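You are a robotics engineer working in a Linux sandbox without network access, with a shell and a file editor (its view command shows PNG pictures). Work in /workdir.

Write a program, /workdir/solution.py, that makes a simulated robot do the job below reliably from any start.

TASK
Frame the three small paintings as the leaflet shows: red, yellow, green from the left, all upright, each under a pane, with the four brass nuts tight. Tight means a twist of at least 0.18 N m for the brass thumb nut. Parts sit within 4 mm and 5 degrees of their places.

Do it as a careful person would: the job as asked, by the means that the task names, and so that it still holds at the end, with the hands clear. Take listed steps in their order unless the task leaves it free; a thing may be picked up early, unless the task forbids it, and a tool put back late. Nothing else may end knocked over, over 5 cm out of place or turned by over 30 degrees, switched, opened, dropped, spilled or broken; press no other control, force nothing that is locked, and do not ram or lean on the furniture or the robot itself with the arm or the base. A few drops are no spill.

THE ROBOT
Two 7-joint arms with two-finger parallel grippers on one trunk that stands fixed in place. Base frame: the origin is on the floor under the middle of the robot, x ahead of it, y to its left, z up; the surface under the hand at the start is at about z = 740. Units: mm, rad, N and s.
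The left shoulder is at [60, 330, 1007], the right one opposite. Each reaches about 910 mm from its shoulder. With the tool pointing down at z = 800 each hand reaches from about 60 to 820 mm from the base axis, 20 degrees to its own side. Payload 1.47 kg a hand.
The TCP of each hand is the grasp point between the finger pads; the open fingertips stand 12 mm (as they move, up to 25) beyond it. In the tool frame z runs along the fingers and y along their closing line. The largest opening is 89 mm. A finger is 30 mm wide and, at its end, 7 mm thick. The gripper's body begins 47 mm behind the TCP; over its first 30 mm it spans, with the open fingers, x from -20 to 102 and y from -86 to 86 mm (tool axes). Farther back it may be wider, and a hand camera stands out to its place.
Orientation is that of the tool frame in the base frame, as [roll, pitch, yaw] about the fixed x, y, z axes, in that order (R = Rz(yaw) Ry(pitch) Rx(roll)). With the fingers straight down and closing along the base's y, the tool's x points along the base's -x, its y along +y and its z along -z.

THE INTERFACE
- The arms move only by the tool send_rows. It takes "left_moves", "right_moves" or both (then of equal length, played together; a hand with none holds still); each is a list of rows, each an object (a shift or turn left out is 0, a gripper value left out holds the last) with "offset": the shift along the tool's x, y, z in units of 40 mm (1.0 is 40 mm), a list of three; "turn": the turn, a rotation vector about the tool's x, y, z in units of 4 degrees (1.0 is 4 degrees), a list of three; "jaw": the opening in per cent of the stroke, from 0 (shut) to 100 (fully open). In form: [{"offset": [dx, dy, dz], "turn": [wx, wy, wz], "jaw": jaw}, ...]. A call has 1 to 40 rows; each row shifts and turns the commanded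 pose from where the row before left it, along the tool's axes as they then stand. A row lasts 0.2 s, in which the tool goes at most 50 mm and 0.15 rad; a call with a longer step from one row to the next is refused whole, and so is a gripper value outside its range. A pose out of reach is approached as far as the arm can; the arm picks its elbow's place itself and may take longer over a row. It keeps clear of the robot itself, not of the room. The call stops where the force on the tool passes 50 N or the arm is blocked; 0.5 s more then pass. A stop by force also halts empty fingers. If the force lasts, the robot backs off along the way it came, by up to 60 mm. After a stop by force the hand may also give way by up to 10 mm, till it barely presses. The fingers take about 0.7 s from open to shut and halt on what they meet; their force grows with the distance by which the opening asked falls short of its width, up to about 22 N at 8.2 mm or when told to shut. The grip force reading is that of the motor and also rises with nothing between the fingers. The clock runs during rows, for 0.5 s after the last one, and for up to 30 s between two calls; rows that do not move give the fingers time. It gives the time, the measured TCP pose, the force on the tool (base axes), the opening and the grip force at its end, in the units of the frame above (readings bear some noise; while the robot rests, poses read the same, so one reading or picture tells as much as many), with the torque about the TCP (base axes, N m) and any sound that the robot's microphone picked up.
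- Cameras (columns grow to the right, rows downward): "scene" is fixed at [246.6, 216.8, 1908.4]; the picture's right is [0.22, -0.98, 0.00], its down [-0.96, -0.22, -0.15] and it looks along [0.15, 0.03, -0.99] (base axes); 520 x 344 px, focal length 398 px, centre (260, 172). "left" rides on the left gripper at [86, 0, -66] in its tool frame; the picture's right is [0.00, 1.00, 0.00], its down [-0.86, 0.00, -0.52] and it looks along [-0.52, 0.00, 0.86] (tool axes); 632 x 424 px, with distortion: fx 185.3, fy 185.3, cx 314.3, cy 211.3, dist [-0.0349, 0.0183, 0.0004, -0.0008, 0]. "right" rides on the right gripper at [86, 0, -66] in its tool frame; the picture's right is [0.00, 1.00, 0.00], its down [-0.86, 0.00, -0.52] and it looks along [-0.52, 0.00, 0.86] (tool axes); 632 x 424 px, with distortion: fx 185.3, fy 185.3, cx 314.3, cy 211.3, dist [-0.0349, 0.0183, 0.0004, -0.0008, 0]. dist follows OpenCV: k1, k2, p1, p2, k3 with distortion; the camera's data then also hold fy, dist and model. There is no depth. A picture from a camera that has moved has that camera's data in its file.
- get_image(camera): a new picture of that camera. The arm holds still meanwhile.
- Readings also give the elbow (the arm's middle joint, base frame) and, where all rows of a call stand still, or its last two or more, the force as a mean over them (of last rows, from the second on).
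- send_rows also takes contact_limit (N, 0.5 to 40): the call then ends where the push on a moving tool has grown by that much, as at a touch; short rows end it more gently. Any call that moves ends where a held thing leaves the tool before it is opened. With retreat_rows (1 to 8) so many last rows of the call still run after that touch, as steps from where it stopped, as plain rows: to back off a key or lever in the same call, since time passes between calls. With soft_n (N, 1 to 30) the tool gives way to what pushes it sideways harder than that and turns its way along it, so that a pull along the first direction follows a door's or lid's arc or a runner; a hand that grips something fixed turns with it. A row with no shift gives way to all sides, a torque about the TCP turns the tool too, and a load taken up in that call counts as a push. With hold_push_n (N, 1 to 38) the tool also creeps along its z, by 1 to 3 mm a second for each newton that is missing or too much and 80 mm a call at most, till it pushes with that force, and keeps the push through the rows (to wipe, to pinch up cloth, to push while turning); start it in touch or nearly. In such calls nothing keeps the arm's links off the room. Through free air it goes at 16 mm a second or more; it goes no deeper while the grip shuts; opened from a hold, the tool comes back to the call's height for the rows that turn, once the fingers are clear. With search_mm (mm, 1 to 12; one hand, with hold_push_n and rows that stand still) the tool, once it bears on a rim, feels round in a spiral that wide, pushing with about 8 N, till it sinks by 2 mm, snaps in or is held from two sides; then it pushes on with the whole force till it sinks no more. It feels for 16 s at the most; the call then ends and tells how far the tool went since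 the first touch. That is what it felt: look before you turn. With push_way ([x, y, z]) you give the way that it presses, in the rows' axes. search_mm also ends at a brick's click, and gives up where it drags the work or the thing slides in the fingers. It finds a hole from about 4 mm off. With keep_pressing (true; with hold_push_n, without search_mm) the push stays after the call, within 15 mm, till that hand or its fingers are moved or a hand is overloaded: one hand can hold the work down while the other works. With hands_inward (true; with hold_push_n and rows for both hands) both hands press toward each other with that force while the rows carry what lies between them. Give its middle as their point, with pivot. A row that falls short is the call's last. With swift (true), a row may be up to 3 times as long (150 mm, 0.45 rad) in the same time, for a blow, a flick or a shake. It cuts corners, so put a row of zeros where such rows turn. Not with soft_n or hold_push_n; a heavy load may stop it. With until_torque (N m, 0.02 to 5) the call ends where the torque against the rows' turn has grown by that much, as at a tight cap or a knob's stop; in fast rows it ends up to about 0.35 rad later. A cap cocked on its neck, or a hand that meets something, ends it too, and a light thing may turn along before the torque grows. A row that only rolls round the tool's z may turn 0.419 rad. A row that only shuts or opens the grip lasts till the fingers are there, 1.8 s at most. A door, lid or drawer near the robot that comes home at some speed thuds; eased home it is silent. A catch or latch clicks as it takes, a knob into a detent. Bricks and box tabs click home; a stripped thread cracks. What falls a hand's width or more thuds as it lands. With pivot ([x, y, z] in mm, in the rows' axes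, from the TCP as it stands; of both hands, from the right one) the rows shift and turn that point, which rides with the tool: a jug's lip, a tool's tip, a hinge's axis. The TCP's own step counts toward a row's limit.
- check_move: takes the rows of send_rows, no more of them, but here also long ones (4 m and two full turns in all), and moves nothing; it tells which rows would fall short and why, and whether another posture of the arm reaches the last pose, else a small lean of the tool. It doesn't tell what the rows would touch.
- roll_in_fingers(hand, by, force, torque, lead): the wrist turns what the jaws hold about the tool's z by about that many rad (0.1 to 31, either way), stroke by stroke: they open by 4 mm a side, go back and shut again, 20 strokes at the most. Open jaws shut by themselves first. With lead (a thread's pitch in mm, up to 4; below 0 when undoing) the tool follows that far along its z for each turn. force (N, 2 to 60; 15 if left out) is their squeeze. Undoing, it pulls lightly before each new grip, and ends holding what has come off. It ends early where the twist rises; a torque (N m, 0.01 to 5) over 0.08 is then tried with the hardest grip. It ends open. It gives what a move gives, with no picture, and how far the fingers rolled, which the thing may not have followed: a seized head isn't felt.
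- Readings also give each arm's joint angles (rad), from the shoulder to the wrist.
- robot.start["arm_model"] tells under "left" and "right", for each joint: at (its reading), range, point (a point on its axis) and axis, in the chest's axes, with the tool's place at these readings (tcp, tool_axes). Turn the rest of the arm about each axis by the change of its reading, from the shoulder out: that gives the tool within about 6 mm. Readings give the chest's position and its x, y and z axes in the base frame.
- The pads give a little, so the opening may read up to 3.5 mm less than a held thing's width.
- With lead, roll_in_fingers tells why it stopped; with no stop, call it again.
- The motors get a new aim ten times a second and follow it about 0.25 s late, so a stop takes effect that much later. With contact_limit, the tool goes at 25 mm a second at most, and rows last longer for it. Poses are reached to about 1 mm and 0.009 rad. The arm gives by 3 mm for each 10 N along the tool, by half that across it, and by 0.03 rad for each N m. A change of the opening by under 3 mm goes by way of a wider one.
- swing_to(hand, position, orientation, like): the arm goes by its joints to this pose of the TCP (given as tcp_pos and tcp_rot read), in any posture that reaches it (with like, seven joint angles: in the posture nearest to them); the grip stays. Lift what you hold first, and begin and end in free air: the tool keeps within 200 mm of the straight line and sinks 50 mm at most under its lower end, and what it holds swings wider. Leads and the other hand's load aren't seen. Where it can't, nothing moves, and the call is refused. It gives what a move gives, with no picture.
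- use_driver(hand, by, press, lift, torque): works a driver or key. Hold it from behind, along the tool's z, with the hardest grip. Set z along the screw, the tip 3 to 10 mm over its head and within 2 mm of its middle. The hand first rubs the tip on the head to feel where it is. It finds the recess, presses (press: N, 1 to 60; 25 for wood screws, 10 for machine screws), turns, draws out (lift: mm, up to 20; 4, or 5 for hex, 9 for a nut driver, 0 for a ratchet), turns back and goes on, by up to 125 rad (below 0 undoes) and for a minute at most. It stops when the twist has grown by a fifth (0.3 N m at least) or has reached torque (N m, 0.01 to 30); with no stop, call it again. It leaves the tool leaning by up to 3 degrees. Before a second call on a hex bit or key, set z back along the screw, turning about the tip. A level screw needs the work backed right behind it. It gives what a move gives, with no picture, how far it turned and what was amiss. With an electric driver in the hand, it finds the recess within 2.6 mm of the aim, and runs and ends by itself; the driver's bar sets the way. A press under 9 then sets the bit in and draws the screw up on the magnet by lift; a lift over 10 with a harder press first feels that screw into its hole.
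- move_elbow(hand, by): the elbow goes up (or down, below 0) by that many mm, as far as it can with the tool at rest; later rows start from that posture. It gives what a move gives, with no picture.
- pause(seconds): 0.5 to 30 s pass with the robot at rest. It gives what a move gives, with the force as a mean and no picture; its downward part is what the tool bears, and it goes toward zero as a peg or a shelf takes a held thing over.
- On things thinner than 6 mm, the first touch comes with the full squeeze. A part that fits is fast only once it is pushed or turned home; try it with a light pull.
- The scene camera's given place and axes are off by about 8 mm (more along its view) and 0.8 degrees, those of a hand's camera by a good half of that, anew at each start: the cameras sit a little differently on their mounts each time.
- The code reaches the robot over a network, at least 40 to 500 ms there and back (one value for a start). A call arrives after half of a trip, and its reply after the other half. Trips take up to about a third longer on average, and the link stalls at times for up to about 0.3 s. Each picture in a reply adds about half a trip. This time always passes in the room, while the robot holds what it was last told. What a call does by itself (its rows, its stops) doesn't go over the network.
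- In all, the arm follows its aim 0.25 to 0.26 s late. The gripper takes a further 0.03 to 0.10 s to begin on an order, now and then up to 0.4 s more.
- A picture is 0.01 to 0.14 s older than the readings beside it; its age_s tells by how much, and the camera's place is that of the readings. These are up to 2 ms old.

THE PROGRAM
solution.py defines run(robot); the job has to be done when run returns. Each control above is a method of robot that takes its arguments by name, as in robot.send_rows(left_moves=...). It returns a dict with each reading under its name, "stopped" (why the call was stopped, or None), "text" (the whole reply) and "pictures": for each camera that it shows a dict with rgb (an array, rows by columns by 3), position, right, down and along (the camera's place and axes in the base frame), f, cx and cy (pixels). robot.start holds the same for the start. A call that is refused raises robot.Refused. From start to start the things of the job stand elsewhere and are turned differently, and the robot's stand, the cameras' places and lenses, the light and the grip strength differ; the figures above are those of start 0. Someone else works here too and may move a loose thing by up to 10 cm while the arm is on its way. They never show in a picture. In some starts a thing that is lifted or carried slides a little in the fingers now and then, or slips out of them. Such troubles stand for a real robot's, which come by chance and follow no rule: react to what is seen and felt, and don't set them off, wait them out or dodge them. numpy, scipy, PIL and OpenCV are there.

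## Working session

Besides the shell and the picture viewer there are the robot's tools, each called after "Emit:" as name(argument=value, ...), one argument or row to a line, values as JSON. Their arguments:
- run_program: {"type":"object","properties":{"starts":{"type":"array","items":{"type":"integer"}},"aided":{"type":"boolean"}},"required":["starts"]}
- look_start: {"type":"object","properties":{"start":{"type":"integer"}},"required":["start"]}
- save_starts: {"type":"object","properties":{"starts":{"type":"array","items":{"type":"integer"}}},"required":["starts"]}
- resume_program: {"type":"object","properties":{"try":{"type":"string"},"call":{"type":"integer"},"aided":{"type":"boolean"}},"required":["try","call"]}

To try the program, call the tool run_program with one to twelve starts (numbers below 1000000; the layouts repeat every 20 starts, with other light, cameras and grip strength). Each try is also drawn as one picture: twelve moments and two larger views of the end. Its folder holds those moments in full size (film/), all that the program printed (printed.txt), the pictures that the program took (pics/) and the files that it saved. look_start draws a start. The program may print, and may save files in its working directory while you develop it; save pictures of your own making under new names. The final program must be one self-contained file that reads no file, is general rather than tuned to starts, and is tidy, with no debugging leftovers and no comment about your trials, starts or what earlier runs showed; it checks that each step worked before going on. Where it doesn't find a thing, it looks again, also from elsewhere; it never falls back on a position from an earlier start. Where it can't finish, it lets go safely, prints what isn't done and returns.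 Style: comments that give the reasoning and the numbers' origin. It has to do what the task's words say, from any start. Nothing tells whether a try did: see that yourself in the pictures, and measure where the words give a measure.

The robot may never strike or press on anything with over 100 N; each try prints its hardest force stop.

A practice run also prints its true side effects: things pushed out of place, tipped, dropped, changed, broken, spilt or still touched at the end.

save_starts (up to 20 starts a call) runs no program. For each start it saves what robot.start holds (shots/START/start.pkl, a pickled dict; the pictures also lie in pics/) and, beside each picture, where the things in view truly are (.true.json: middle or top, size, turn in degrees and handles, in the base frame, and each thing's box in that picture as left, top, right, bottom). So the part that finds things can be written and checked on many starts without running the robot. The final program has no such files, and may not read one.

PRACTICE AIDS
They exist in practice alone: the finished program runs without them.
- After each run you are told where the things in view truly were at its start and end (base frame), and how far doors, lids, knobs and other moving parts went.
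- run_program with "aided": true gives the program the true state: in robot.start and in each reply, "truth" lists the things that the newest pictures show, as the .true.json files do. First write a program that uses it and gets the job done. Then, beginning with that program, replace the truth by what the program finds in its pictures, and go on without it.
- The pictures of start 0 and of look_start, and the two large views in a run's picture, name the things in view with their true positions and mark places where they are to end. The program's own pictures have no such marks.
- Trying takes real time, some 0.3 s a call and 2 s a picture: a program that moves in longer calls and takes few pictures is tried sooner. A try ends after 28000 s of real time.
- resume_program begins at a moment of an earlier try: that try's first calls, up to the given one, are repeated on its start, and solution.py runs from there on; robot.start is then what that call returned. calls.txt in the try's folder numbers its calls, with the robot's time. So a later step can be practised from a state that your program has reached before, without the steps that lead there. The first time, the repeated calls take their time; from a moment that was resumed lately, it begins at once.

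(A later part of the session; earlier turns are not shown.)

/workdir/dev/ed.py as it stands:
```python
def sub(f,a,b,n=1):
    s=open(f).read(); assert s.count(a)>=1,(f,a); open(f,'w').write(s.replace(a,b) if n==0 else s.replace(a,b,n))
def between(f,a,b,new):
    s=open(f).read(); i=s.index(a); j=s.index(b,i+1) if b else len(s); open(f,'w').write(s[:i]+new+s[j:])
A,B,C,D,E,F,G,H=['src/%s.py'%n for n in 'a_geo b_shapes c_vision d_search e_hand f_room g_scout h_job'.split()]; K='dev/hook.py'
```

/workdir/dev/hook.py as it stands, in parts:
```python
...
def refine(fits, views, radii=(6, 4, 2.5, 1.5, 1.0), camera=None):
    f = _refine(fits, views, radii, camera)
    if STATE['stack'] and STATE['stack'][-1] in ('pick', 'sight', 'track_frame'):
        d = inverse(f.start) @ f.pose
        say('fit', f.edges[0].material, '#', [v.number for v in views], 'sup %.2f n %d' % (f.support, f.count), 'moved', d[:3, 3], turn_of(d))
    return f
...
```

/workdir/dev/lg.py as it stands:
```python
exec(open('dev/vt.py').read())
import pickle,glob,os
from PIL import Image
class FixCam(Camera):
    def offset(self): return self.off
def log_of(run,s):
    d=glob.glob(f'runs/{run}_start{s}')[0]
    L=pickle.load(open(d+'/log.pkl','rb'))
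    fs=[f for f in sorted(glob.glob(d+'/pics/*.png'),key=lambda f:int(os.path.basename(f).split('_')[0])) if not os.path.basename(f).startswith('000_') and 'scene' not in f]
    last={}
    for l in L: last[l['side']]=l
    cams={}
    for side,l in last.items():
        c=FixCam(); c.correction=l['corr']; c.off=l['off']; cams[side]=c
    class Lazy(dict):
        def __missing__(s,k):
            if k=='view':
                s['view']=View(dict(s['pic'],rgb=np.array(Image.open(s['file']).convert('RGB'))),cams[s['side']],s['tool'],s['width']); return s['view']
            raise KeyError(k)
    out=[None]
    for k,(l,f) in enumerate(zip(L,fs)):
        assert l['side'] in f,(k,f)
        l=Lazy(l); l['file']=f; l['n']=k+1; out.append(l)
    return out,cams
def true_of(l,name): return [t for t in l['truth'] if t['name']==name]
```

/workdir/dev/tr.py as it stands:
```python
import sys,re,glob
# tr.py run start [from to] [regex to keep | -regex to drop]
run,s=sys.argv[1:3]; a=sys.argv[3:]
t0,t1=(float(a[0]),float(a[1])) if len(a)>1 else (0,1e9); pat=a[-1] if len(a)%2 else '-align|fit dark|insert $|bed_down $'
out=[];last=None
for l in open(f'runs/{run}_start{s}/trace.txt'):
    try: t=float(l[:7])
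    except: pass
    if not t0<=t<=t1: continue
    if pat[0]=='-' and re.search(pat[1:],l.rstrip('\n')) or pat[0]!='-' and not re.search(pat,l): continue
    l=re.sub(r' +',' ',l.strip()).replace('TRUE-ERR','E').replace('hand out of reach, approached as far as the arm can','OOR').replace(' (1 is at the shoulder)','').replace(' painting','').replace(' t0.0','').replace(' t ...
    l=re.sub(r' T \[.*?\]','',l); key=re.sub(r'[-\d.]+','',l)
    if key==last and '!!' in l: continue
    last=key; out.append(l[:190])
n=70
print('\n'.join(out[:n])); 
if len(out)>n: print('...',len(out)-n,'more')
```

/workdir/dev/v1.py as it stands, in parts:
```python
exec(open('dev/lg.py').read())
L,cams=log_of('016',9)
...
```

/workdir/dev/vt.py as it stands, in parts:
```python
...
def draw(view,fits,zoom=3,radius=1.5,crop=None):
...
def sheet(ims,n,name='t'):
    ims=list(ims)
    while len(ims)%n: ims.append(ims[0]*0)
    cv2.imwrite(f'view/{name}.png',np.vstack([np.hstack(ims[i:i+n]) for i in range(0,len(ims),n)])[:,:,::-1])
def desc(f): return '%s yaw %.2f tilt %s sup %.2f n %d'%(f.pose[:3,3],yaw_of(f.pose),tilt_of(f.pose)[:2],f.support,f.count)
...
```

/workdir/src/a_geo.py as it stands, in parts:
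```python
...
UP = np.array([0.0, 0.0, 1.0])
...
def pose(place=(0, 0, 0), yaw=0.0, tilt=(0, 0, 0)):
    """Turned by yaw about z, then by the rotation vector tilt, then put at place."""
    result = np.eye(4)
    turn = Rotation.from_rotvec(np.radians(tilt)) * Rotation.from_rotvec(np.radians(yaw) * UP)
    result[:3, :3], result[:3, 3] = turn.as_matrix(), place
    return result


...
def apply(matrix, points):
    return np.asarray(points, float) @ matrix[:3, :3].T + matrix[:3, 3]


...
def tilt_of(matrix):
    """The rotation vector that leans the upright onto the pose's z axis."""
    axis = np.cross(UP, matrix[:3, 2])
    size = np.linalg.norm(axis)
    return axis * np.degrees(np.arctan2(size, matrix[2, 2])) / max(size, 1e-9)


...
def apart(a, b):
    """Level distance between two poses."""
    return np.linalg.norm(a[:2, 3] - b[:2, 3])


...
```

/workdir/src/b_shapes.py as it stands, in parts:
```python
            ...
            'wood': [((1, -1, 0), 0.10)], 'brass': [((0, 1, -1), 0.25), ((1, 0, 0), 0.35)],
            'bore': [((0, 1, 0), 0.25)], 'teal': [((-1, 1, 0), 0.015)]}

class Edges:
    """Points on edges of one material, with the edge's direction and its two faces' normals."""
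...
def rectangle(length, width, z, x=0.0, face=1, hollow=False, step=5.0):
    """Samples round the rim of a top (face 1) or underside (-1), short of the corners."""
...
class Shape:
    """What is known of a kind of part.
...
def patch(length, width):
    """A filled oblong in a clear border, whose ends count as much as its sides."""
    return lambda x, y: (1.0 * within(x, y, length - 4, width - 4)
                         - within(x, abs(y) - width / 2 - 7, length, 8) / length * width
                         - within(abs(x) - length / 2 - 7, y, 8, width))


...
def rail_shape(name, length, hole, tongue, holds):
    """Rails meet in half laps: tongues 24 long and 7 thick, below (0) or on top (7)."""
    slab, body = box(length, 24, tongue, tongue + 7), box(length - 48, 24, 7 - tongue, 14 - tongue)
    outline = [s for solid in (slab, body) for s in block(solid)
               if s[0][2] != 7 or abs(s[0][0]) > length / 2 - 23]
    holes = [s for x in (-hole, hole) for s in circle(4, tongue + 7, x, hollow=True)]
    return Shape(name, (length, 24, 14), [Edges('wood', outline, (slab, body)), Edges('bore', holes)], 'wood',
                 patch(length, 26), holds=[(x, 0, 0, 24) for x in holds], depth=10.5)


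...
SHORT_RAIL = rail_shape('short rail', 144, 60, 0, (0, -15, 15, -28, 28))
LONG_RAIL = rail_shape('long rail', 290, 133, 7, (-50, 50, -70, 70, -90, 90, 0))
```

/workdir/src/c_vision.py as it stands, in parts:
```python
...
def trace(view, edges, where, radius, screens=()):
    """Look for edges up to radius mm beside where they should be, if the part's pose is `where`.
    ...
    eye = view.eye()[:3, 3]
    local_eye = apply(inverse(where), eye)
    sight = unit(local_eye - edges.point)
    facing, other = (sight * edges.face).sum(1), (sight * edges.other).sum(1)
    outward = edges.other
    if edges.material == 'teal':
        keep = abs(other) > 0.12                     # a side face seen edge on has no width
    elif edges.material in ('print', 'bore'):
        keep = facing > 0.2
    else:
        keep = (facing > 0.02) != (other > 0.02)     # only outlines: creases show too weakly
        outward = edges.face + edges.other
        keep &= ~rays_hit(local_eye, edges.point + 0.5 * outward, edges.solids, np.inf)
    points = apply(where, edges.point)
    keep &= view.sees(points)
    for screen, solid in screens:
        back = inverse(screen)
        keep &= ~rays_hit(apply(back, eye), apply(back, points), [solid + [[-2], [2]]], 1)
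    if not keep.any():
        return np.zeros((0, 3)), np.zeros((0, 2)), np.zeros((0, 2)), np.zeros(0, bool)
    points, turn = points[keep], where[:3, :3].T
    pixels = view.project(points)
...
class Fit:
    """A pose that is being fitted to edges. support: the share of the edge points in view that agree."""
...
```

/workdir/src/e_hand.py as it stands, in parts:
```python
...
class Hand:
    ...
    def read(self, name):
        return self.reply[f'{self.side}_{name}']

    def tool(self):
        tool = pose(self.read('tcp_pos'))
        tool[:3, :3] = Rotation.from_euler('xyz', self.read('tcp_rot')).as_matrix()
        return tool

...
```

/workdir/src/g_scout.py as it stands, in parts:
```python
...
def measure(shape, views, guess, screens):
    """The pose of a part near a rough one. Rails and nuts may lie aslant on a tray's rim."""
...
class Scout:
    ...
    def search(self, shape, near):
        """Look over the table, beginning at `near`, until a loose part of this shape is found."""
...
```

View /workdir/view/t.png

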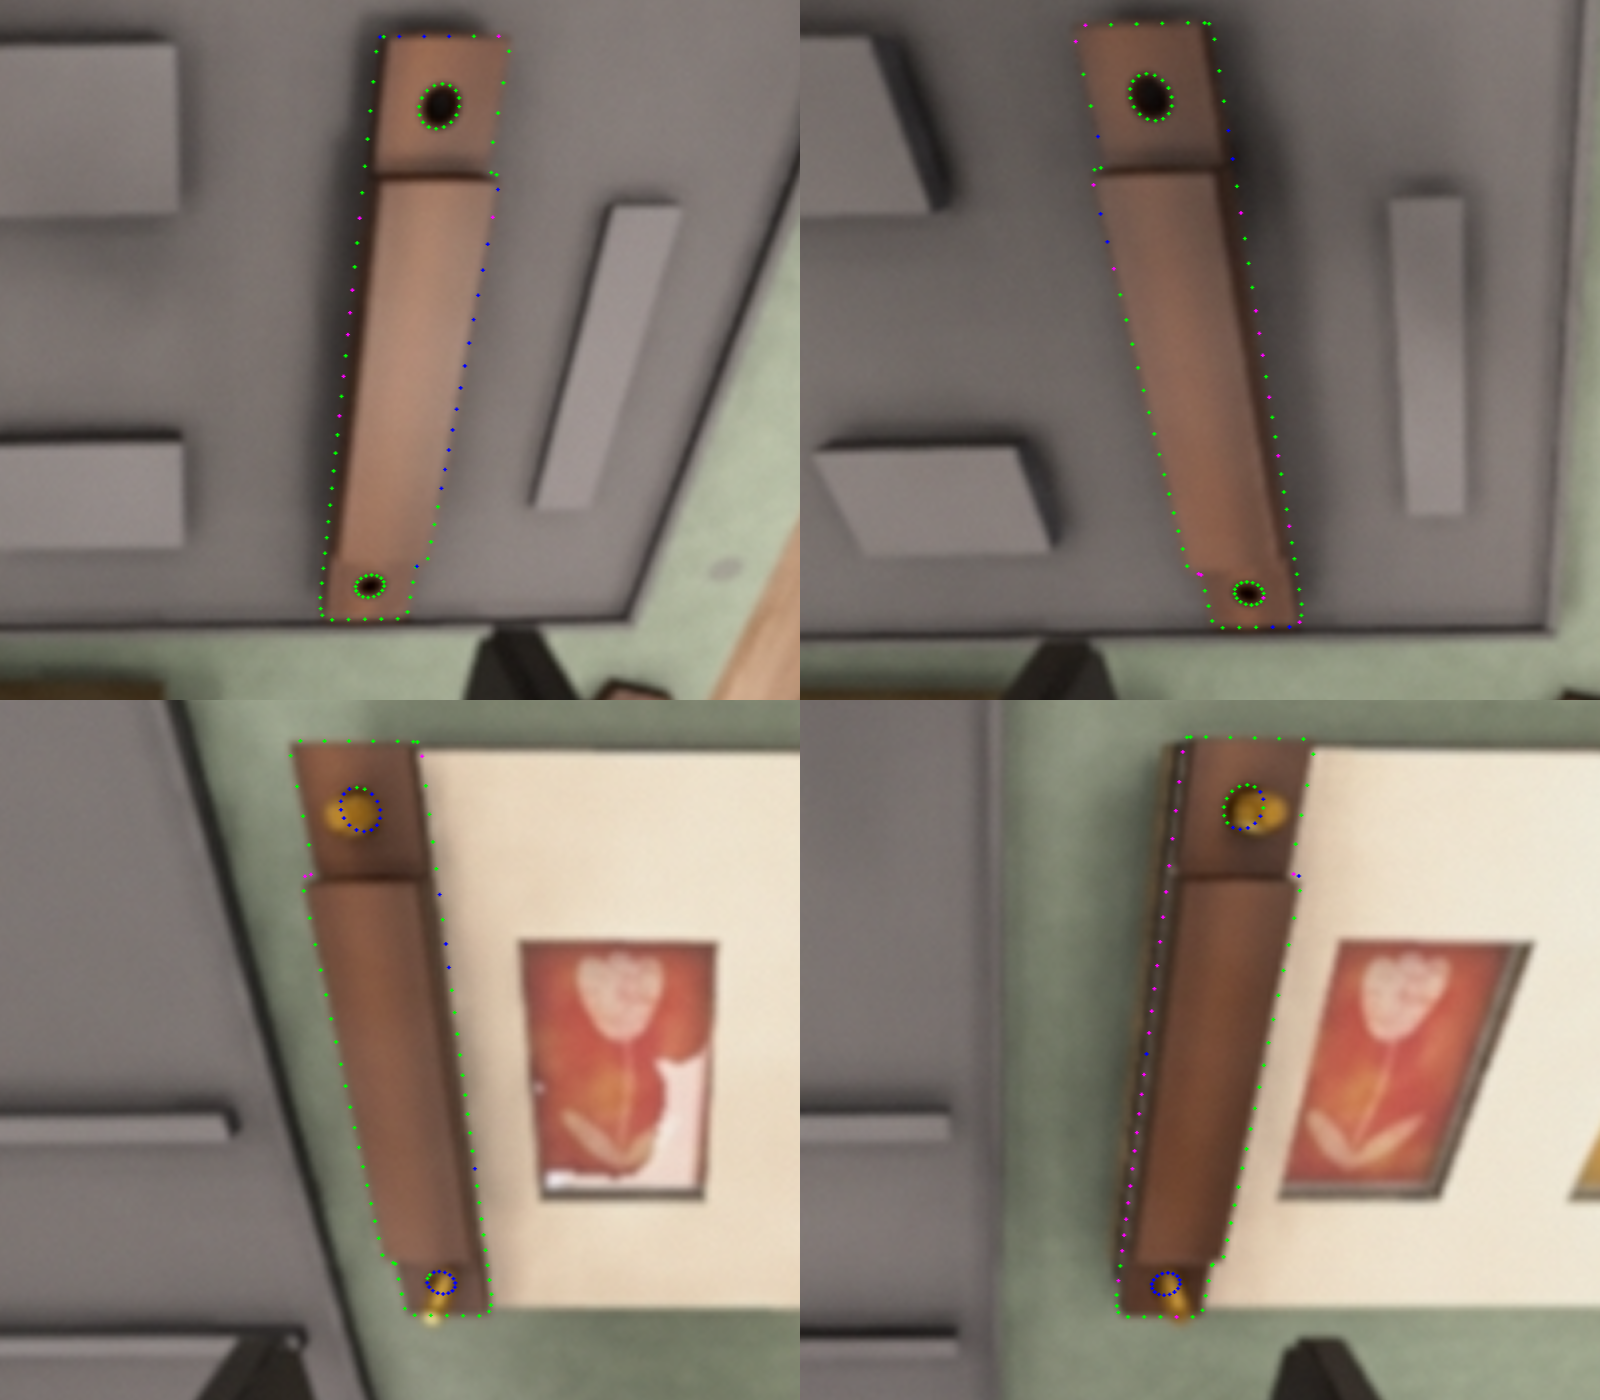

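```bash
cd /workdir; python dev/tr.py 016 0 586 715; echo; python dev/tr.py 016 0 1250 1316 | cut -c1-150;  echo; python dev/tr.py 016 4 666 795 | cut -c1-170
```

```text
586.8 measure # [62, 63] (360.7 158.6 767.8 y-85.0 t0.4) sup 0.68 n 139 E [-0.3 0.6 -1.2] yaw 0.0
586.8 fill ===== long rail [ 0. -60. 28.]
586.8 inspect left long rail (471.0 674.0 743.0 y1.7)
602.5 untwist left [0.01, 0.318, -0.651, 1.95, 0.237, 0.955, -0.733]
605.6 measure # [64, 65] (469.6 679.5 739.8 y1.7 t0.3) sup 0.96 n 315 E [-0.4 0.5 -0.2] yaw -0.3
605.6 pick left cost 1.5 grip (50.0 0.0 29.1 y180.0) goal (488.3 229.6 767.8 y4.8) seat j [-0.691, 0.463, -0.072, 1.658, 0.045, 1.023, -0.752]
609.2 fit wood # [66] sup 0.79 n 100 moved [-0.27 0.27 0.29] [0.04 0. 0.06]
612.0 feel -> left 0.8 of 13.5 tips 745.2 part F [0.0, 0.9, -0.3]
613.1 jaw -> 0: w 24.1 f 22 tips 744.2 F [-0.1, 0.9, 0.0]
619.1 fit wood # [67] sup 0.54 n 38 moved [-0.06 0.08 -0.14] [-0.1 0.67 0.04]
619.1 fit ivory # [67] sup 0.94 n 67 moved [1.28 0.4 0. ] [ 0. 0. -0.25]
619.1 fit brass # [67] sup 1.00 n 1 moved [-0.03 0.33 0. ] [-0. -0. -0.13]
619.1 track_frame -> True (493.3 169.4 739.8 y-175.3) E [-0.7 0.4 -0.2] yaw -0.3
619.1 sight -> (446.0 226.6 811.3 y5.0 t0.5) E [-0.9 0.6 0.3] yaw 0.0 elbow [142.6, 319.2, 1292.6]
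628.3 feel -> left 7.2 of 18.8 tips 778.1 part [489.1 229.8 773.5] F [-0.3, 0.6, 0.4] stop
631.2 feel -> left 1.5 of 8.2 tips 772.6 part [488.4 230.2 768.1] F [0.3, 0.7, -0.2] stop
632.2 jaw -> 36: w 35.8 f 0 tips 773.2 F [0.1, 0.4, 0.2]
632.2 inspect left long rail (488.4 230.2 768.1 y4.7 t0.3)
636.7 measure # [68, 69] (488.5 229.6 768.3 y4.4 t5.2) sup 0.61 n 201 E [-0.6 0.2 -0.8] yaw -0.6
636.7 fill ===== long rail [ 0. 60. 28.]
649.9 inspect right long rail (267.0 -310.0 743.0 y-90.0)
654.8 measure # [70, 71] (256.5 -313.5 739.3 y-90.0 t56.1) sup 0.30 n 100 E [-226.7 -543.6 -32.8] yaw 85.0
654.8 measure # [70, 71] (261.4 -280.7 761.5 y-90.1 t63.4) sup 0.33 n 91 E [-221.3 -510.8 -11.4] yaw 84.9
654.8 measure # [70, 71] (306.5 -410.0 744.4 y-37.0 t31.3) sup 0.31 n 70 E [-180.8 -643.1 -25.6] yaw -42.0
665.4 measure # [72, 73] (258.8 -283.4 747.8 y-90.2 t77.5) sup 0.34 n 98 E [-223.4 -513.4 -26.7] yaw 84.8
665.4 measure # [72, 73] (258.8 -283.2 747.6 y-90.3 t77.9) sup 0.35 n 99 E [-223.4 -513.3 -26.9] yaw 84.7
665.4 measure # [72, 73] (240.7 -409.0 755.4 y3.4 t43.5) sup 0.26 n 47 E [-249.1 -634.3 -15.5] yaw -1.6
675.8 measure # [74, 75] (258.5 -289.4 746.6 y-90.3 t79.0) sup 0.34 n 98 E [-223.6 -519.5 -28.1] yaw 84.7
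675.8 measure # [74, 75] (258.5 -289.4 746.6 y-90.3 t79.0) sup 0.34 n 98 E [-223.6 -519.5 -28.1] yaw 84.7
675.8 measure # [74, 75] (245.4 -421.9 745.2 y4.3 t39.8) sup 0.26 n 48 E [-244.4 -647.5 -25.4] yaw -0.7
675.8 inspect -> NOT FOUND
675.8 search long rail
686.6 inspect right long rail (333.0 -416.5 743.0 y-1.2)
691.5 measure # [77, 78] (324.8 -424.5 752.6 y-0.4 t61.2) sup 0.28 n 79 E [-164.2 -648.3 -20. ] yaw -5.4
691.5 measure # [77, 78] (388.0 -422.0 732.9 y-0.3 t5.9) sup 0.35 n 89 E [-101. -652.7 -36.2] yaw -5.3
691.5 measure # [77, 78] (300.0 -282.8 788.3 y-88.1 t34.0) sup 0.33 n 91 E [-185.1 -512.1 18.1] yaw 86.9
702.0 measure # [79, 80] (382.5 -425.6 745.2 y-0.7 t68.0) sup 0.36 n 108 E [-106.5 -649.1 -28.1] yaw -5.7
702.0 measure # [79, 80] (404.2 -425.2 746.7 y-0.6 t73.0) sup 0.40 n 119 E [ -84.7 -648.5 -27.2] yaw -5.6
702.0 measure # [79, 80] (289.1 -396.1 753.3 y-77.7 t37.4) sup 0.16 n 29 E [-204.2 -625.9 -17.2] yaw -82.7
712.3 measure # [81, 82] (395.6 -422.8 729.0 y-0.3 t8.5) sup 0.34 n 111 E [ -93.3 -651.8 -40.1] yaw -5.3
712.3 measure # [81, 82] (395.6 -422.8 729.0 y-0.3 t8.5) sup 0.34 n 111 E [ -93.3 -651.8 -40.1] yaw -5.3
712.3 measure # [81, 82] (293.1 -401.2 743.3 y-60.9 t13.9) sup 0.11 n 26 E [-197.3 -630.3 -25.9] yaw -65.9
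712.3 inspect -> NOT FOUND
712.3 inspect right long rail (267.0 -310.5 743.0 y-90.0)

1250.2 jaw -> 36: w 36.2 f 0 tips 745.0 F [0.8, -0.7, -0.4]
1250.2 fill ===== long rail [ 0. 60. 28.]
1250.2 untwist right [0.442, 0.796, 0.82, 1.019, -0.548, 1.515, 1.119]
1264.2 inspect left long rail (456.7 300.4 739.8 y-0.0 t0.2)
1268.2 untwist left [-0.267, -0.044, 0.468, 2.325, 0.017, 0.859, 0.19]
1269.6 untwist -> 0.141
1271.2 measure # [155, 156] (457.1 300.5 739.5 y-0.3 t0.5) sup 0.95 n 313 E [ 0.1 0.5 -0.5] yaw -0.3
1271.2 pick left cost 1.5 grip (50.0 0.0 29.1 y180.0) goal (498.1 109.6 767.8 y4.5) seat j [-0.065, -0.058, 0.0, 2.358, 0.003, 0.841, -0.065]
1274.7 fit wood # [157] sup 0.99 n 128 moved [ 0.37 -0.07 0.33] [ 0.01 -0.26 0.06]
1277.5 feel -> left -1.1 of 13.5 tips 743.2 part F [-0.1, 0.7, 0.4]
1278.7 jaw -> 0: w 23.9 f 22 tips 742.3 F [-0.2, 0.4, 1.2]
1283.5 fit wood # [158] sup 0.52 n 36 moved [-0.15 0.19 -0.24] [-0.26 0.65 -0.19]
1283.5 fit ivory # [158] sup 0.83 n 25 moved [ 0.25 -0.97 0. ] [-0. 0. 0.15]
1283.5 fit brass # [158] sup 0.00 n 0 moved [0. 0. 0.] [0. 0. 0.]
1283.5 track_frame -> True (493.3 169.4 739.8 y-175.5) E [-0.7 -0.6 -0.2] yaw -0.5
1283.5 sight -> (452.2 104.6 811.4 y4.2 t0.5) E [-0.8 0.6 -0.6] yaw -0.8 elbow [179.3, 286.5, 1275.8]
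1289.3 feel -> left 15.2 of 20.0 tips 784.4 part [497.8 108.9 781.4] F [1.4, -0.6, -0.4] stop
1293.6 feel -> left 13.1 of 19.0 tips 782.4 part [498.1 110.1 779.4] F [-0.2, -0.8, -0.5] stop
1299.8 feel -> left 14.7 of 20.2 tips 783.8 part [497.7 109.3 781. ] F [-0.1, 0.9, -0.4] stop
1307.6 feel -> left 3.4 of 20.0 tips 772.5 part [498.2 110. 770.1] F [-0.7, 0.7, -0.6] stop
1309.8 feel -> left 1.6 of 4.7 tips 770.4 part [499.2 109.4 767.5] F [-0.7, 1.5, 2.4]
1310.7 jaw -> 36: w 35.9 f 0 tips 770.0 F [-0.6, -0.4, 0.3]
1310.7 inspect left long rail (499.2 109.4 767.5 y4.7 t0.1)
1315.3 measure # [159, 160] (499.3 109.1 767.7 y4.6 t1.8) sup 0.61 n 200 E [ 0.3 0.3 -1.3] yaw -0.4
1315.3 fill ===== nut [-133. -60. 42.]
1315.3 inspect left nut (410.0 -222.0 743.0 y0.0)

666.0 measure # [69, 70] (428.6 186.6 768.1 y13.9 t3.0) sup 0.65 n 213 E [-0.5 -0. -0.9] yaw -0.1
666.0 fill ===== long rail [ 0. 60. 28.]
666.0 inspect left long rail (408.0 446.0 743.0 y1.7)
682.2 measure # [71, 72] (412.1 446.8 752.8 y2.0 t1.8) sup 0.76 n 249 E [-0.1 -0.2 -1.2] yaw 0.0 tilt 2
682.2 pick left cost 1.5 grip (50.0 0.0 29.1 y180.0) goal (457.2 70.4 768.0 y14.2) seat j [0.04, -0.115, -0.478, 2.405, -0.07, 0.838, -0.361]
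689.0 fit wood # [73] sup 0.46 n 58 moved [-0.2 -0.37 0.11] [ 0.01 -0.28 0.05]
692.5 feel -> left 0.3 of 13.6 tips 758.6 part F [0.0, -0.2, 0.1]
693.7 jaw -> 0: w 23.8 f 28 tips 757.7 F [-0.7, 0.9, 0.7]
699.6 fit wood # [74] sup 0.57 n 39 moved [ 0.09 -0.29 -0.52] [0.23 0. 0.16]
699.6 fit ivory # [74] sup 0.64 n 9 moved [-0.85 0.63 -0. ] [ 0. -0. 0.37]
699.6 track_frame -> False (442.5 128.5 740.0 y-165.8) E [-0.5 -0.5 0. ] yaw 0.2
699.6 search_frame left
703.8 untwist right [0.058, -0.527, -0.651, 2.384, -0.332, 1.21, -0.405]
710.0 untwist right [0.183, 0.585, 0.997, 1.44, -0.489, 1.381, 1.196]
717.6 untwist left [0.103, -0.536, -0.689, 2.381, -0.354, 1.215, -0.38]
723.1 fit wood # [76] sup 0.68 n 47 moved [-0.24 0.02 -0.46] [-0.13 -0.17 -0.01]
723.1 fit ivory # [76] sup 0.71 n 20 moved [-0.63 -0.47 0. ] [0. 0. 0.98]
723.1 track_frame -> False (442.5 128.5 740.0 y-166.9) E [-0.5 -0.5 0. ] yaw -0.9
723.1 search_frame left
725.5 untwist left [-0.25, 0.124, 0.841, 2.121, -0.11, 0.932, 0.88]
731.0 untwist right [0.312, -0.649, -0.848, 2.374, -0.496, 1.274, -0.264]
737.5 TROUBLE the frame is not where it was
737.5 TROUBLE the frame is not where it was
737.5 TROUBLE the frame is not where it was
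737.5 set_down (648.0 72.0 740.0 y-90.0)
737.5 untwist left [0.113, -0.531, -0.702, 2.375, -0.358, 1.211, -0.382]
746.0 !! left None ['left OOR: row 11 (row 11: the arm would meet the other arm; short by 11.0 mm and 0.035 rad)'] [2.41, -0.602, -1.941, 1.927, -0.644, 1.073, -0.38] (55
746.0 TROUBLE the left hand fell short of where it was sent
746.0 fill ===== long rail [ 0. 60. 28.]
746.0 untwist right [0.176, 0.581, 1.004, 1.457, -0.496, 1.37, 1.201]
761.3 inspect left long rail (411.9 446.4 752.9 y2.1 t2.0)
763.3 untwist left [2.381, -0.576, -1.895, 1.897, -0.607, 1.126, -0.405]
763.3 untwist -> -1.895
768.9 untwist left [0.977, -0.482, -1.077, 2.44, -0.501, 1.002, 0.276]
773.0 measure # [78, 79] (411.9 446.4 752.9 y2.1 t2.0) sup 0.00 n 0 E [ 32.7 -53.6 -115.1] yaw 0.1 tilt 1
773.0 measure # [78, 79] (408.9 490.8 743.2 y-0.6 t17.3) sup 0.14 n 36 E [ 31.5 -10.5 -125.1] yaw -2.6 tilt 1
773.0 measure # [78, 79] (395.6 380.8 772.9 y6.9 t75.2) sup 0.20 n 41 E [ 16.8 -126. -100.3] yaw 4.9 tilt 1
782.6 measure # [80, 81] (408.9 494.0 752.9 y-1.2) sup 0.00 n 0 E [ 29.9 56. -116.1] yaw -0.2 tilt 1
782.6 measure # [80, 81] (394.1 540.5 740.7 y2.8 t66.5) sup 0.21 n 48 E [ 14.8 96.1 -132.5] yaw 3.8 tilt 1
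782.6 measure # [80, 81] (390.0 430.3 768.5 y3.0 t72.6) sup 0.19 n 40 E [ 10.7 -14.4 -105.4] yaw 4.0 tilt 1
792.8 measure # [82, 83] (401.9 545.7 750.6 y-5.0 t53.2) sup 0.07 n 15 E [ 31.7 -59.9 -119.2] yaw -1.0 tilt 1
792.8 measure # [82, 83] (384.4 475.8 747.8 y-3.9 t5.0) sup 0.15 n 38 E [ 12.9 -123.8 -119.3] yaw 0.1 tilt 1
792.8 measure # [82, 83] (409.6 615.7 758.3 y3.1 t55.9) sup 0.16 n 38 E [ 39.4 21.4 -111.8] yaw 7.1 tilt 1
792.8 inspect -> NOT FOUND
792.8 search long rail
```

```bash
cd /workdir; python dev/tr.py 016 0 619 632 'align|feel'; python dev/tr.py 016 0 1283 1311 'align|feel'; python dev/tr.py 016 9 640 720 'align|feel|fit wood|sight'; python dev/tr.py 016 4 640 666 'align|feel|fit wood|sight'; python dev/tr.py 016 18 528 573 'align'
```

```text
626.5 align 4.9s miss 1.39 [0.12 0.63 0.56] [0.28 0.2 0.04]
628.3 feel -> left 7.2 of 18.8 tips 778.1 part [489.1 229.8 773.5] F [-0.3, 0.6, 0.4] stop
631.2 feel -> left 1.5 of 8.2 tips 772.6 part [488.4 230.2 768.1] F [0.3, 0.7, -0.2] stop
1288.1 align 1.9s miss 0.76 [ 0.03 -0.28 -0.44] [-0.16 -0.08 -0.08]
1289.3 feel -> left 15.2 of 20.0 tips 784.4 part [497.8 108.9 781.4] F [1.4, -0.6, -0.4] stop
1292.1 align 2.0s miss 1.59 [-0.21 0.21 0.16] [ 0.47 0.38 -0.08]
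1293.6 feel -> left 13.1 of 19.0 tips 782.4 part [498.1 110.1 779.4] F [-0.2, -0.8, -0.5] stop
1298.4 align 4.0s miss 0.93 [ 0.4 0.1 -0.64] [ 0.35 -0.03 -0.08]
1299.8 feel -> left 14.7 of 20.2 tips 783.8 part [497.7 109.3 781. ] F [-0.1, 0.9, -0.4] stop
1305.5 align 4.9s miss 0.92 [ 0.32 -0.1 -0.34] [ 0.12 -0.14 0.03]
1307.6 feel -> left 3.4 of 20.0 tips 772.5 part [498.2 110. 770.1] F [-0.7, 0.7, -0.6] stop
1309.8 feel -> left 1.6 of 4.7 tips 770.4 part [499.2 109.4 767.5] F [-0.7, 1.5, 2.4]
649.9 fit wood # [70] sup 0.74 n 86 moved [-0.1 0.11 -0.03] [-0.02 0.04 -0.07]
652.2 align 2.3s miss 0.52 [-0.23 0.34 -0.17] [-0.08 -0.11 0.06]
653.8 feel -> left 0.7 of 12.7 tips 746.1 part F [-0.2, 1.0, -0.2]
662.0 fit wood # [71] sup 0.67 n 43 moved [-0.29 0.05 -0.19] [-0.12 -0.12 0.03]
662.0 sight -> (480.6 229.8 807.4 y-91.1 t0.3) E [-0.4 -0.1 -0.6] yaw -0.1 elbow [145.4, 307.1, 1293.5]
668.8 align 4.1s miss 0.72 [-0.32 -0.1 0.51] [-0.22 -0.05 0.06]
671.1 feel -> left 1.5 of 19.0 tips 772.4 part [480.7 183.8 768. ] F [0.6, 0.6, 0.4] stop
700.0 fit wood # [76] sup 0.38 n 45 moved [-0.27 -0.6 -0.09] [0.02 0.44 0.3 ]
702.4 align 2.4s miss 1.14 [ 0.08 0.57 -0.76] [0.14 0.18 0.02]
704.0 feel -> left -0.5 of 13.3 tips 756.2 part F [-1.1, 0.2, 0.6]
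711.2 fit wood # [77] sup 0.70 n 45 moved [ 0.03 0.06 -0.17] [-0.08 -0.59 -0.11]
711.2 sight -> (600.3 226.7 810.8 y-91.4 t0.5) E [ 0.3 -0.2 -1.2] yaw -0.4 elbow [233.5, 312.9, 1249.9]
716.1 align 2.1s miss 1.09 [0.23 0.23 0.49] [-0.12 -0.33 -0.03]
718.4 feel -> left 1.4 of 19.3 tips 769.9 part [601.3 182.6 767.9] F [-0.6, 0.4, 1.0] stop
645.4 fit wood # [68] sup 0.56 n 38 moved [-0.69 -0.35 -0.51] [0.3 0.28 0.23]
645.4 sight -> (383.5 176.7 810.0 y14.4 t0.6) E [-0.4 -0.3 0. ] yaw 0.4 elbow [99.0, 315.4, 1300.5]
654.4 align 5.8s miss 1.06 [ 0.51 0.2 -0.2 ] [-0.19 -0.16 -0.08]
656.4 feel -> left 7.6 of 19.8 tips 777.4 part [428.5 185.7 773.6] F [-0.1, -0.5, -0.5] stop
659.4 feel -> left 1.2 of 7.6 tips 771.7 part [427.9 186.9 768.3] F [-3.9, 1.5, 1.4]
541.1 align 9.3s miss 0.68 [ 0.26 -0.21 -0.04] [0.02 0.23 0.06]
547.0 align 3.4s miss 1.10 [ 0.06 -0.51 -0.04] [-0.21 -0.28 -0. ]
555.1 align 5.8s miss 0.86 [0.16 0.49 0.37] [0.19 0. 0.06]
560.9 align 3.5s miss 0.61 [ 0.05 -0.21 0.26] [0.13 0. 0.06]
567.8 align 4.6s miss 0.80 [-0.54 0.19 -0.33] [0.02 0.12 0.06]
571.5 align 1.2s miss 0.78 [ 0.26 0.1 -0.33] [-0.1 0.12 -0.05]
```

```bash
cd /workdir
cat > /tmp/e.py <<'E'
exec(open('dev/ed.py').read())
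sub(B,"""            'bore': [((0, 1, 0), 0.25)], 'teal': [((-1, 1, 0), 0.015)]}""",
"""            'bore': [((0, 1, 0), 0.25)], 'crease': [((1, 0, 0), 0.15)], 'teal': [((-1, 1, 0), 0.015)]}""")
sub(B,"""    return Shape(name, (length, 24, 14), [Edges('wood', outline, (slab, body)), Edges('bore', holes)], 'wood',
                 patch(length, 26), holds=[(x, 0, 0, 24) for x in holds], depth=10.5)""",
"""    # The outline hardly changes as a rail rolls; the crease between its lit top and its dim side does.
    creases = [s for s in rectangle(length - 48 * (tongue == 0), 24, 14) if s[3][1]]
    edges = [Edges('wood', outline, (slab, body)), Edges('bore', holes), Edges('crease', creases)]
    return Shape(name, (length, 24, 14), edges, 'wood', patch(length, 26), holds=[(x, 0, 0, 24) for x in holds], depth=10.5)""")
sub(C,"""        keep = facing > 0.2
    else:
        keep = (facing > 0.02) != (other > 0.02)     # only outlines: creases show too weakly
""","""        keep = facing > 0.2
    elif edges.material == 'crease':
        keep = (facing > 0.2) & (other > 0.15)
    else:
        keep = (facing > 0.02) != (other > 0.02)     # on the outline one face shows and the other does not
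""")
E
python /tmp/e.py; cat > dev/v2.py <<'E'
exec(open('dev/lg.py').read())
import re
# all rail inspections of a run, against the truth
for s in map(int,sys.argv[2:]):
    L,cams=log_of(sys.argv[1],s); seen=set()
    for line in open(f'runs/{sys.argv[1]}_start{s}/trace.txt'):
        if 'inspect' in line and '(' in line: name=re.search(r'inspect \w+ (.*?) \(',line).group(1)
        m=re.search(r'measure # \[(\d+), (\d+)\] \((\S+) (\S+) (\S+) y(\S+) t(\S+)\) sup (\S+)',line)
        if m and 'rail' in name and float(m.group(8))>.45 and m.group(1) not in seen:
            seen.add(m.group(1)); a,b=int(m.group(1)),int(m.group(2)); x,y,z,yaw,t,sup=map(float,m.groups()[2:])
            shape=SHORT_RAIL if 'short' in name else LONG_RAIL; V=[L[a]['view'],L[b]['view']]
            f=measure(shape,V,pose((x+2,y-2,z+3),yaw+1),[]); c=apply(f.pose,7*UP)
            tt=min(true_of(L[b],name.replace(' ',' frame ')),key=lambda t:np.linalg.norm(c-t['centre']))
            print(s,a,name[:5],'old t%.1f %.2f'%(t,sup),'new roll,pitch',(f.pose[:3,:3].T@tilt_of(f.pose))[:2].round(1),'%.2f'%f.support,'err',(c-tt['centre']).round(1),'true tilt',tt['tilt'])
E
python dev/v2.py 016 0 9 4
```

```text
0 52 short old t18.4 0.90 new roll,pitch [17.4 -2.4] 0.84 err [-0.2  0.1 -0.4] true tilt 17
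0 56 short old t0.5 0.59 new roll,pitch [-2.1 -0.7] 0.57 err [ 0.2  0.7 -0.5] true tilt 0
0 58 short old t1.7 0.85 new roll,pitch [-1.9 -0.3] 0.88 err [ 0.1  0.4 -0. ] true tilt 0
0 62 short old t0.4 0.68 new roll,pitch [ 0.2 -0.2] 0.66 err [-0.3  0.6 -1. ] true tilt 0
0 64 long  old t0.3 0.96 new roll,pitch [-1.6 -0.2] 0.96 err [-0.4  0.5 -0. ] true tilt 0
0 68 long  old t5.2 0.61 new roll,pitch [-7.1 -0.1] 0.64 err [-0.5  0.1 -0.6] true tilt 0
0 96 long  old t26.5 0.52 new roll,pitch [26.   2.5] 0.49 err [-202.1 -515.5  -16.2] true tilt 0
0 109 long  old t73.5 0.48 new roll,pitch [13.4 -1.1] 0.39 err [ -52.8 -648.8  -47. ] true tilt 0
0 130 long  old t9.6 0.52 new roll,pitch [-2.8 -0.1] 0.68 err [ 0.2 -0.7 -1.1] true tilt 0
0 132 long  old t2.4 0.60 new roll,pitch [-6.7 -0.1] 0.64 err [-0.5  0.1 -0.8] true tilt 0
0 134 long  old t1.9 0.58 new roll,pitch [-6.3 -0.1] 0.65 err [-0.5  0.3 -1.3] true tilt 0
0 141 long  old t0.2 0.94 new roll,pitch [-0.7 -0.1] 0.95 err [-0.   0.2 -0.5] true tilt 0
0 148 long  old t0.6 0.98 new roll,pitch [-1.5 -0.2] 0.96 err [-0.5  0.  -0.3] true tilt 0
0 155 long  old t0.5 0.95 new roll,pitch [-1.5 -0.1] 0.95 err [ 0.1  0.6 -0.2] true tilt 0
0 159 long  old t1.8 0.61 new roll,pitch [-4.5 -0.1] 0.65 err [ 0.2  0.3 -1.1] true tilt 0
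9 52 short old t4.3 0.74 new roll,pitch [-1.3  0.4] 0.78 err [0.2 0.3 0.4] true tilt 0
9 56 short old t8.3 0.59 new roll,pitch [4.1 0.2] 0.58 err [ 0.   0.1 -0.4] true tilt 0
9 60 short old t4.1 0.63 new roll,pitch [4.5 0.1] 0.63 err [-0.3  0.3 -0.6] true tilt 0
9 62 short old t1.6 0.89 new roll,pitch [0.6 0.2] 0.92 err [ 0.   0.2 -0.3] true tilt 0
9 66 short old t3.1 0.59 new roll,pitch [4.2 0.2] 0.59 err [ 0.6  0.1 -0.8] true tilt 0
9 68 long  old t5.8 0.87 new roll,pitch [-6.3  2.7] 0.88 err [-0.6  0.6 -0.3] true tilt 6
9 72 long  old t1.2 0.65 new roll,pitch [-1.9 -0.2] 0.63 err [-0.3  0.  -0.3] true tilt 0
9 74 long  old t0.4 0.81 new roll,pitch [-0.9 -0.1] 0.79 err [ 0.3  0.2 -0.2] true tilt 0
9 78 long  old t0.7 0.59 new roll,pitch [3.1 0.2] 0.61 err [ 0.2  0.2 -1.1] true tilt 0
4 53 short old t0.7 0.81 new roll,pitch [0.1 0.4] 0.78 err [ 0.   0.3 -0.4] true tilt 0
4 57 short old t1.7 0.68 new roll,pitch [1.9 0.4] 0.65 err [-0.3  0.1 -0.5] true tilt 0
4 59 short old t0.3 0.88 new roll,pitch [-0.9 -0.1] 0.88 err [-0.3  0.2 -0.5] true tilt 0
4 63 short old t0.9 0.62 new roll,pitch [-0.4 -0.3] 0.63 err [-0.4 -0.5 -0.6] true tilt 0
4 65 long  old t0.5 0.98 new roll,pitch [-0.5 -0.1] 0.97 err [-0.5  0.1  0.1] true tilt 0
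4 69 long  old t3.0 0.65 new roll,pitch [-5.2  0.1] 0.65 err [-0.6 -0.1 -0.8] true tilt 0
4 71 long  old t1.8 0.76 new roll,pitch [-0.5 -1.8] 0.76 err [-0.3 -0.2 -0.9] true tilt 2
4 85 long  old t24.0 0.46 new roll,pitch [40.5  1.3] 0.42 err [  92.4  -44.5 -122.6] true tilt 1
4 179 long  old t84.9 0.48 new roll,pitch [-2.8 -0.4] 0.33 err [-167.3 -526.5  -36.4] true tilt 0
4 191 long  old t25.5 0.53 new roll,pitch [-1.1 -0.3] 0.50 err [-24.   -4.8  -1.9] true tilt 0
4 220 long  old t15.5 0.51 new roll,pitch [-0.3 -0.4] 0.58 err [-14.5  -2.4  -2.8] true tilt 0
4 222 long  old t5.1 0.66 new roll,pitch [-5.9  0.2] 0.68 err [-23.5  -5.7  -0.8] true tilt 0
4 224 long  old t6.1 0.53 new roll,pitch [-5.7  0.5] 0.60 err [-9.8 -2.2  0.1] true tilt 0
4 270 long  old t0.4 0.92 new roll,pitch [-1.2 -0.2] 0.90 err [ 0.5 -0.2  0.1] true tilt 0
4 272 long  old t0.6 0.97 new roll,pitch [-0.9 -0.2] 0.97 err [ 0.4 -0.4 -0.6] true tilt 0
4 284 long  old t0.8 0.98 new roll,pitch [-1.2 -0.4] 0.95 err [ 0.2  0.5 -0.2] true tilt 0
4 323 long  old t0.2 0.87 new roll,pitch [-1.9  0.1] 0.88 err [-0.3  0.4 -0. ] true tilt 0
```

```bash
cd /workdir; cat > dev/v1.py <<'E'
exec(open('dev/lg.py').read())
ims=[]
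for s,n,g in ((9,76,None),(4,73,pose((412.1,446.8,753.5),2,(0,-1.8,0))),(0,67,None),(4,74,None)):
    L,cams=log_of('016',s); l=L[n]; v=l['view']
    if l['held']: g=v.tool@l['held'][1]
    elif g is None: g=min([p for nm,p in l['loose'] if nm=='long rail'],key=lambda p:apart(p,v.tool))
    f=refine([Fit(LONG_RAIL.edges,g,(2,2,.3,.5,.5,1))],[v],(4,2.5,1.5,1)); print(desc(f))
    ims.append(draw(v,[f],2.5,1.5,(500,1000)))
sheet(ims,4)
E
python dev/v1.py
```

```text
[484.02 558.6  753.14] yaw -0.22 tilt [0.41 0.43] sup 0.38 n 45
[411.76 446.47 753.55] yaw 2.10 tilt [ 0.  -1.8] sup 0.46 n 58
[446.04 226.63 811.28] yaw 5.01 tilt [-0.15  0.42] sup 0.53 n 37
[411.96  61.34 809.11] yaw 14.15 tilt [-0.01 -0.2 ] sup 0.59 n 41
```

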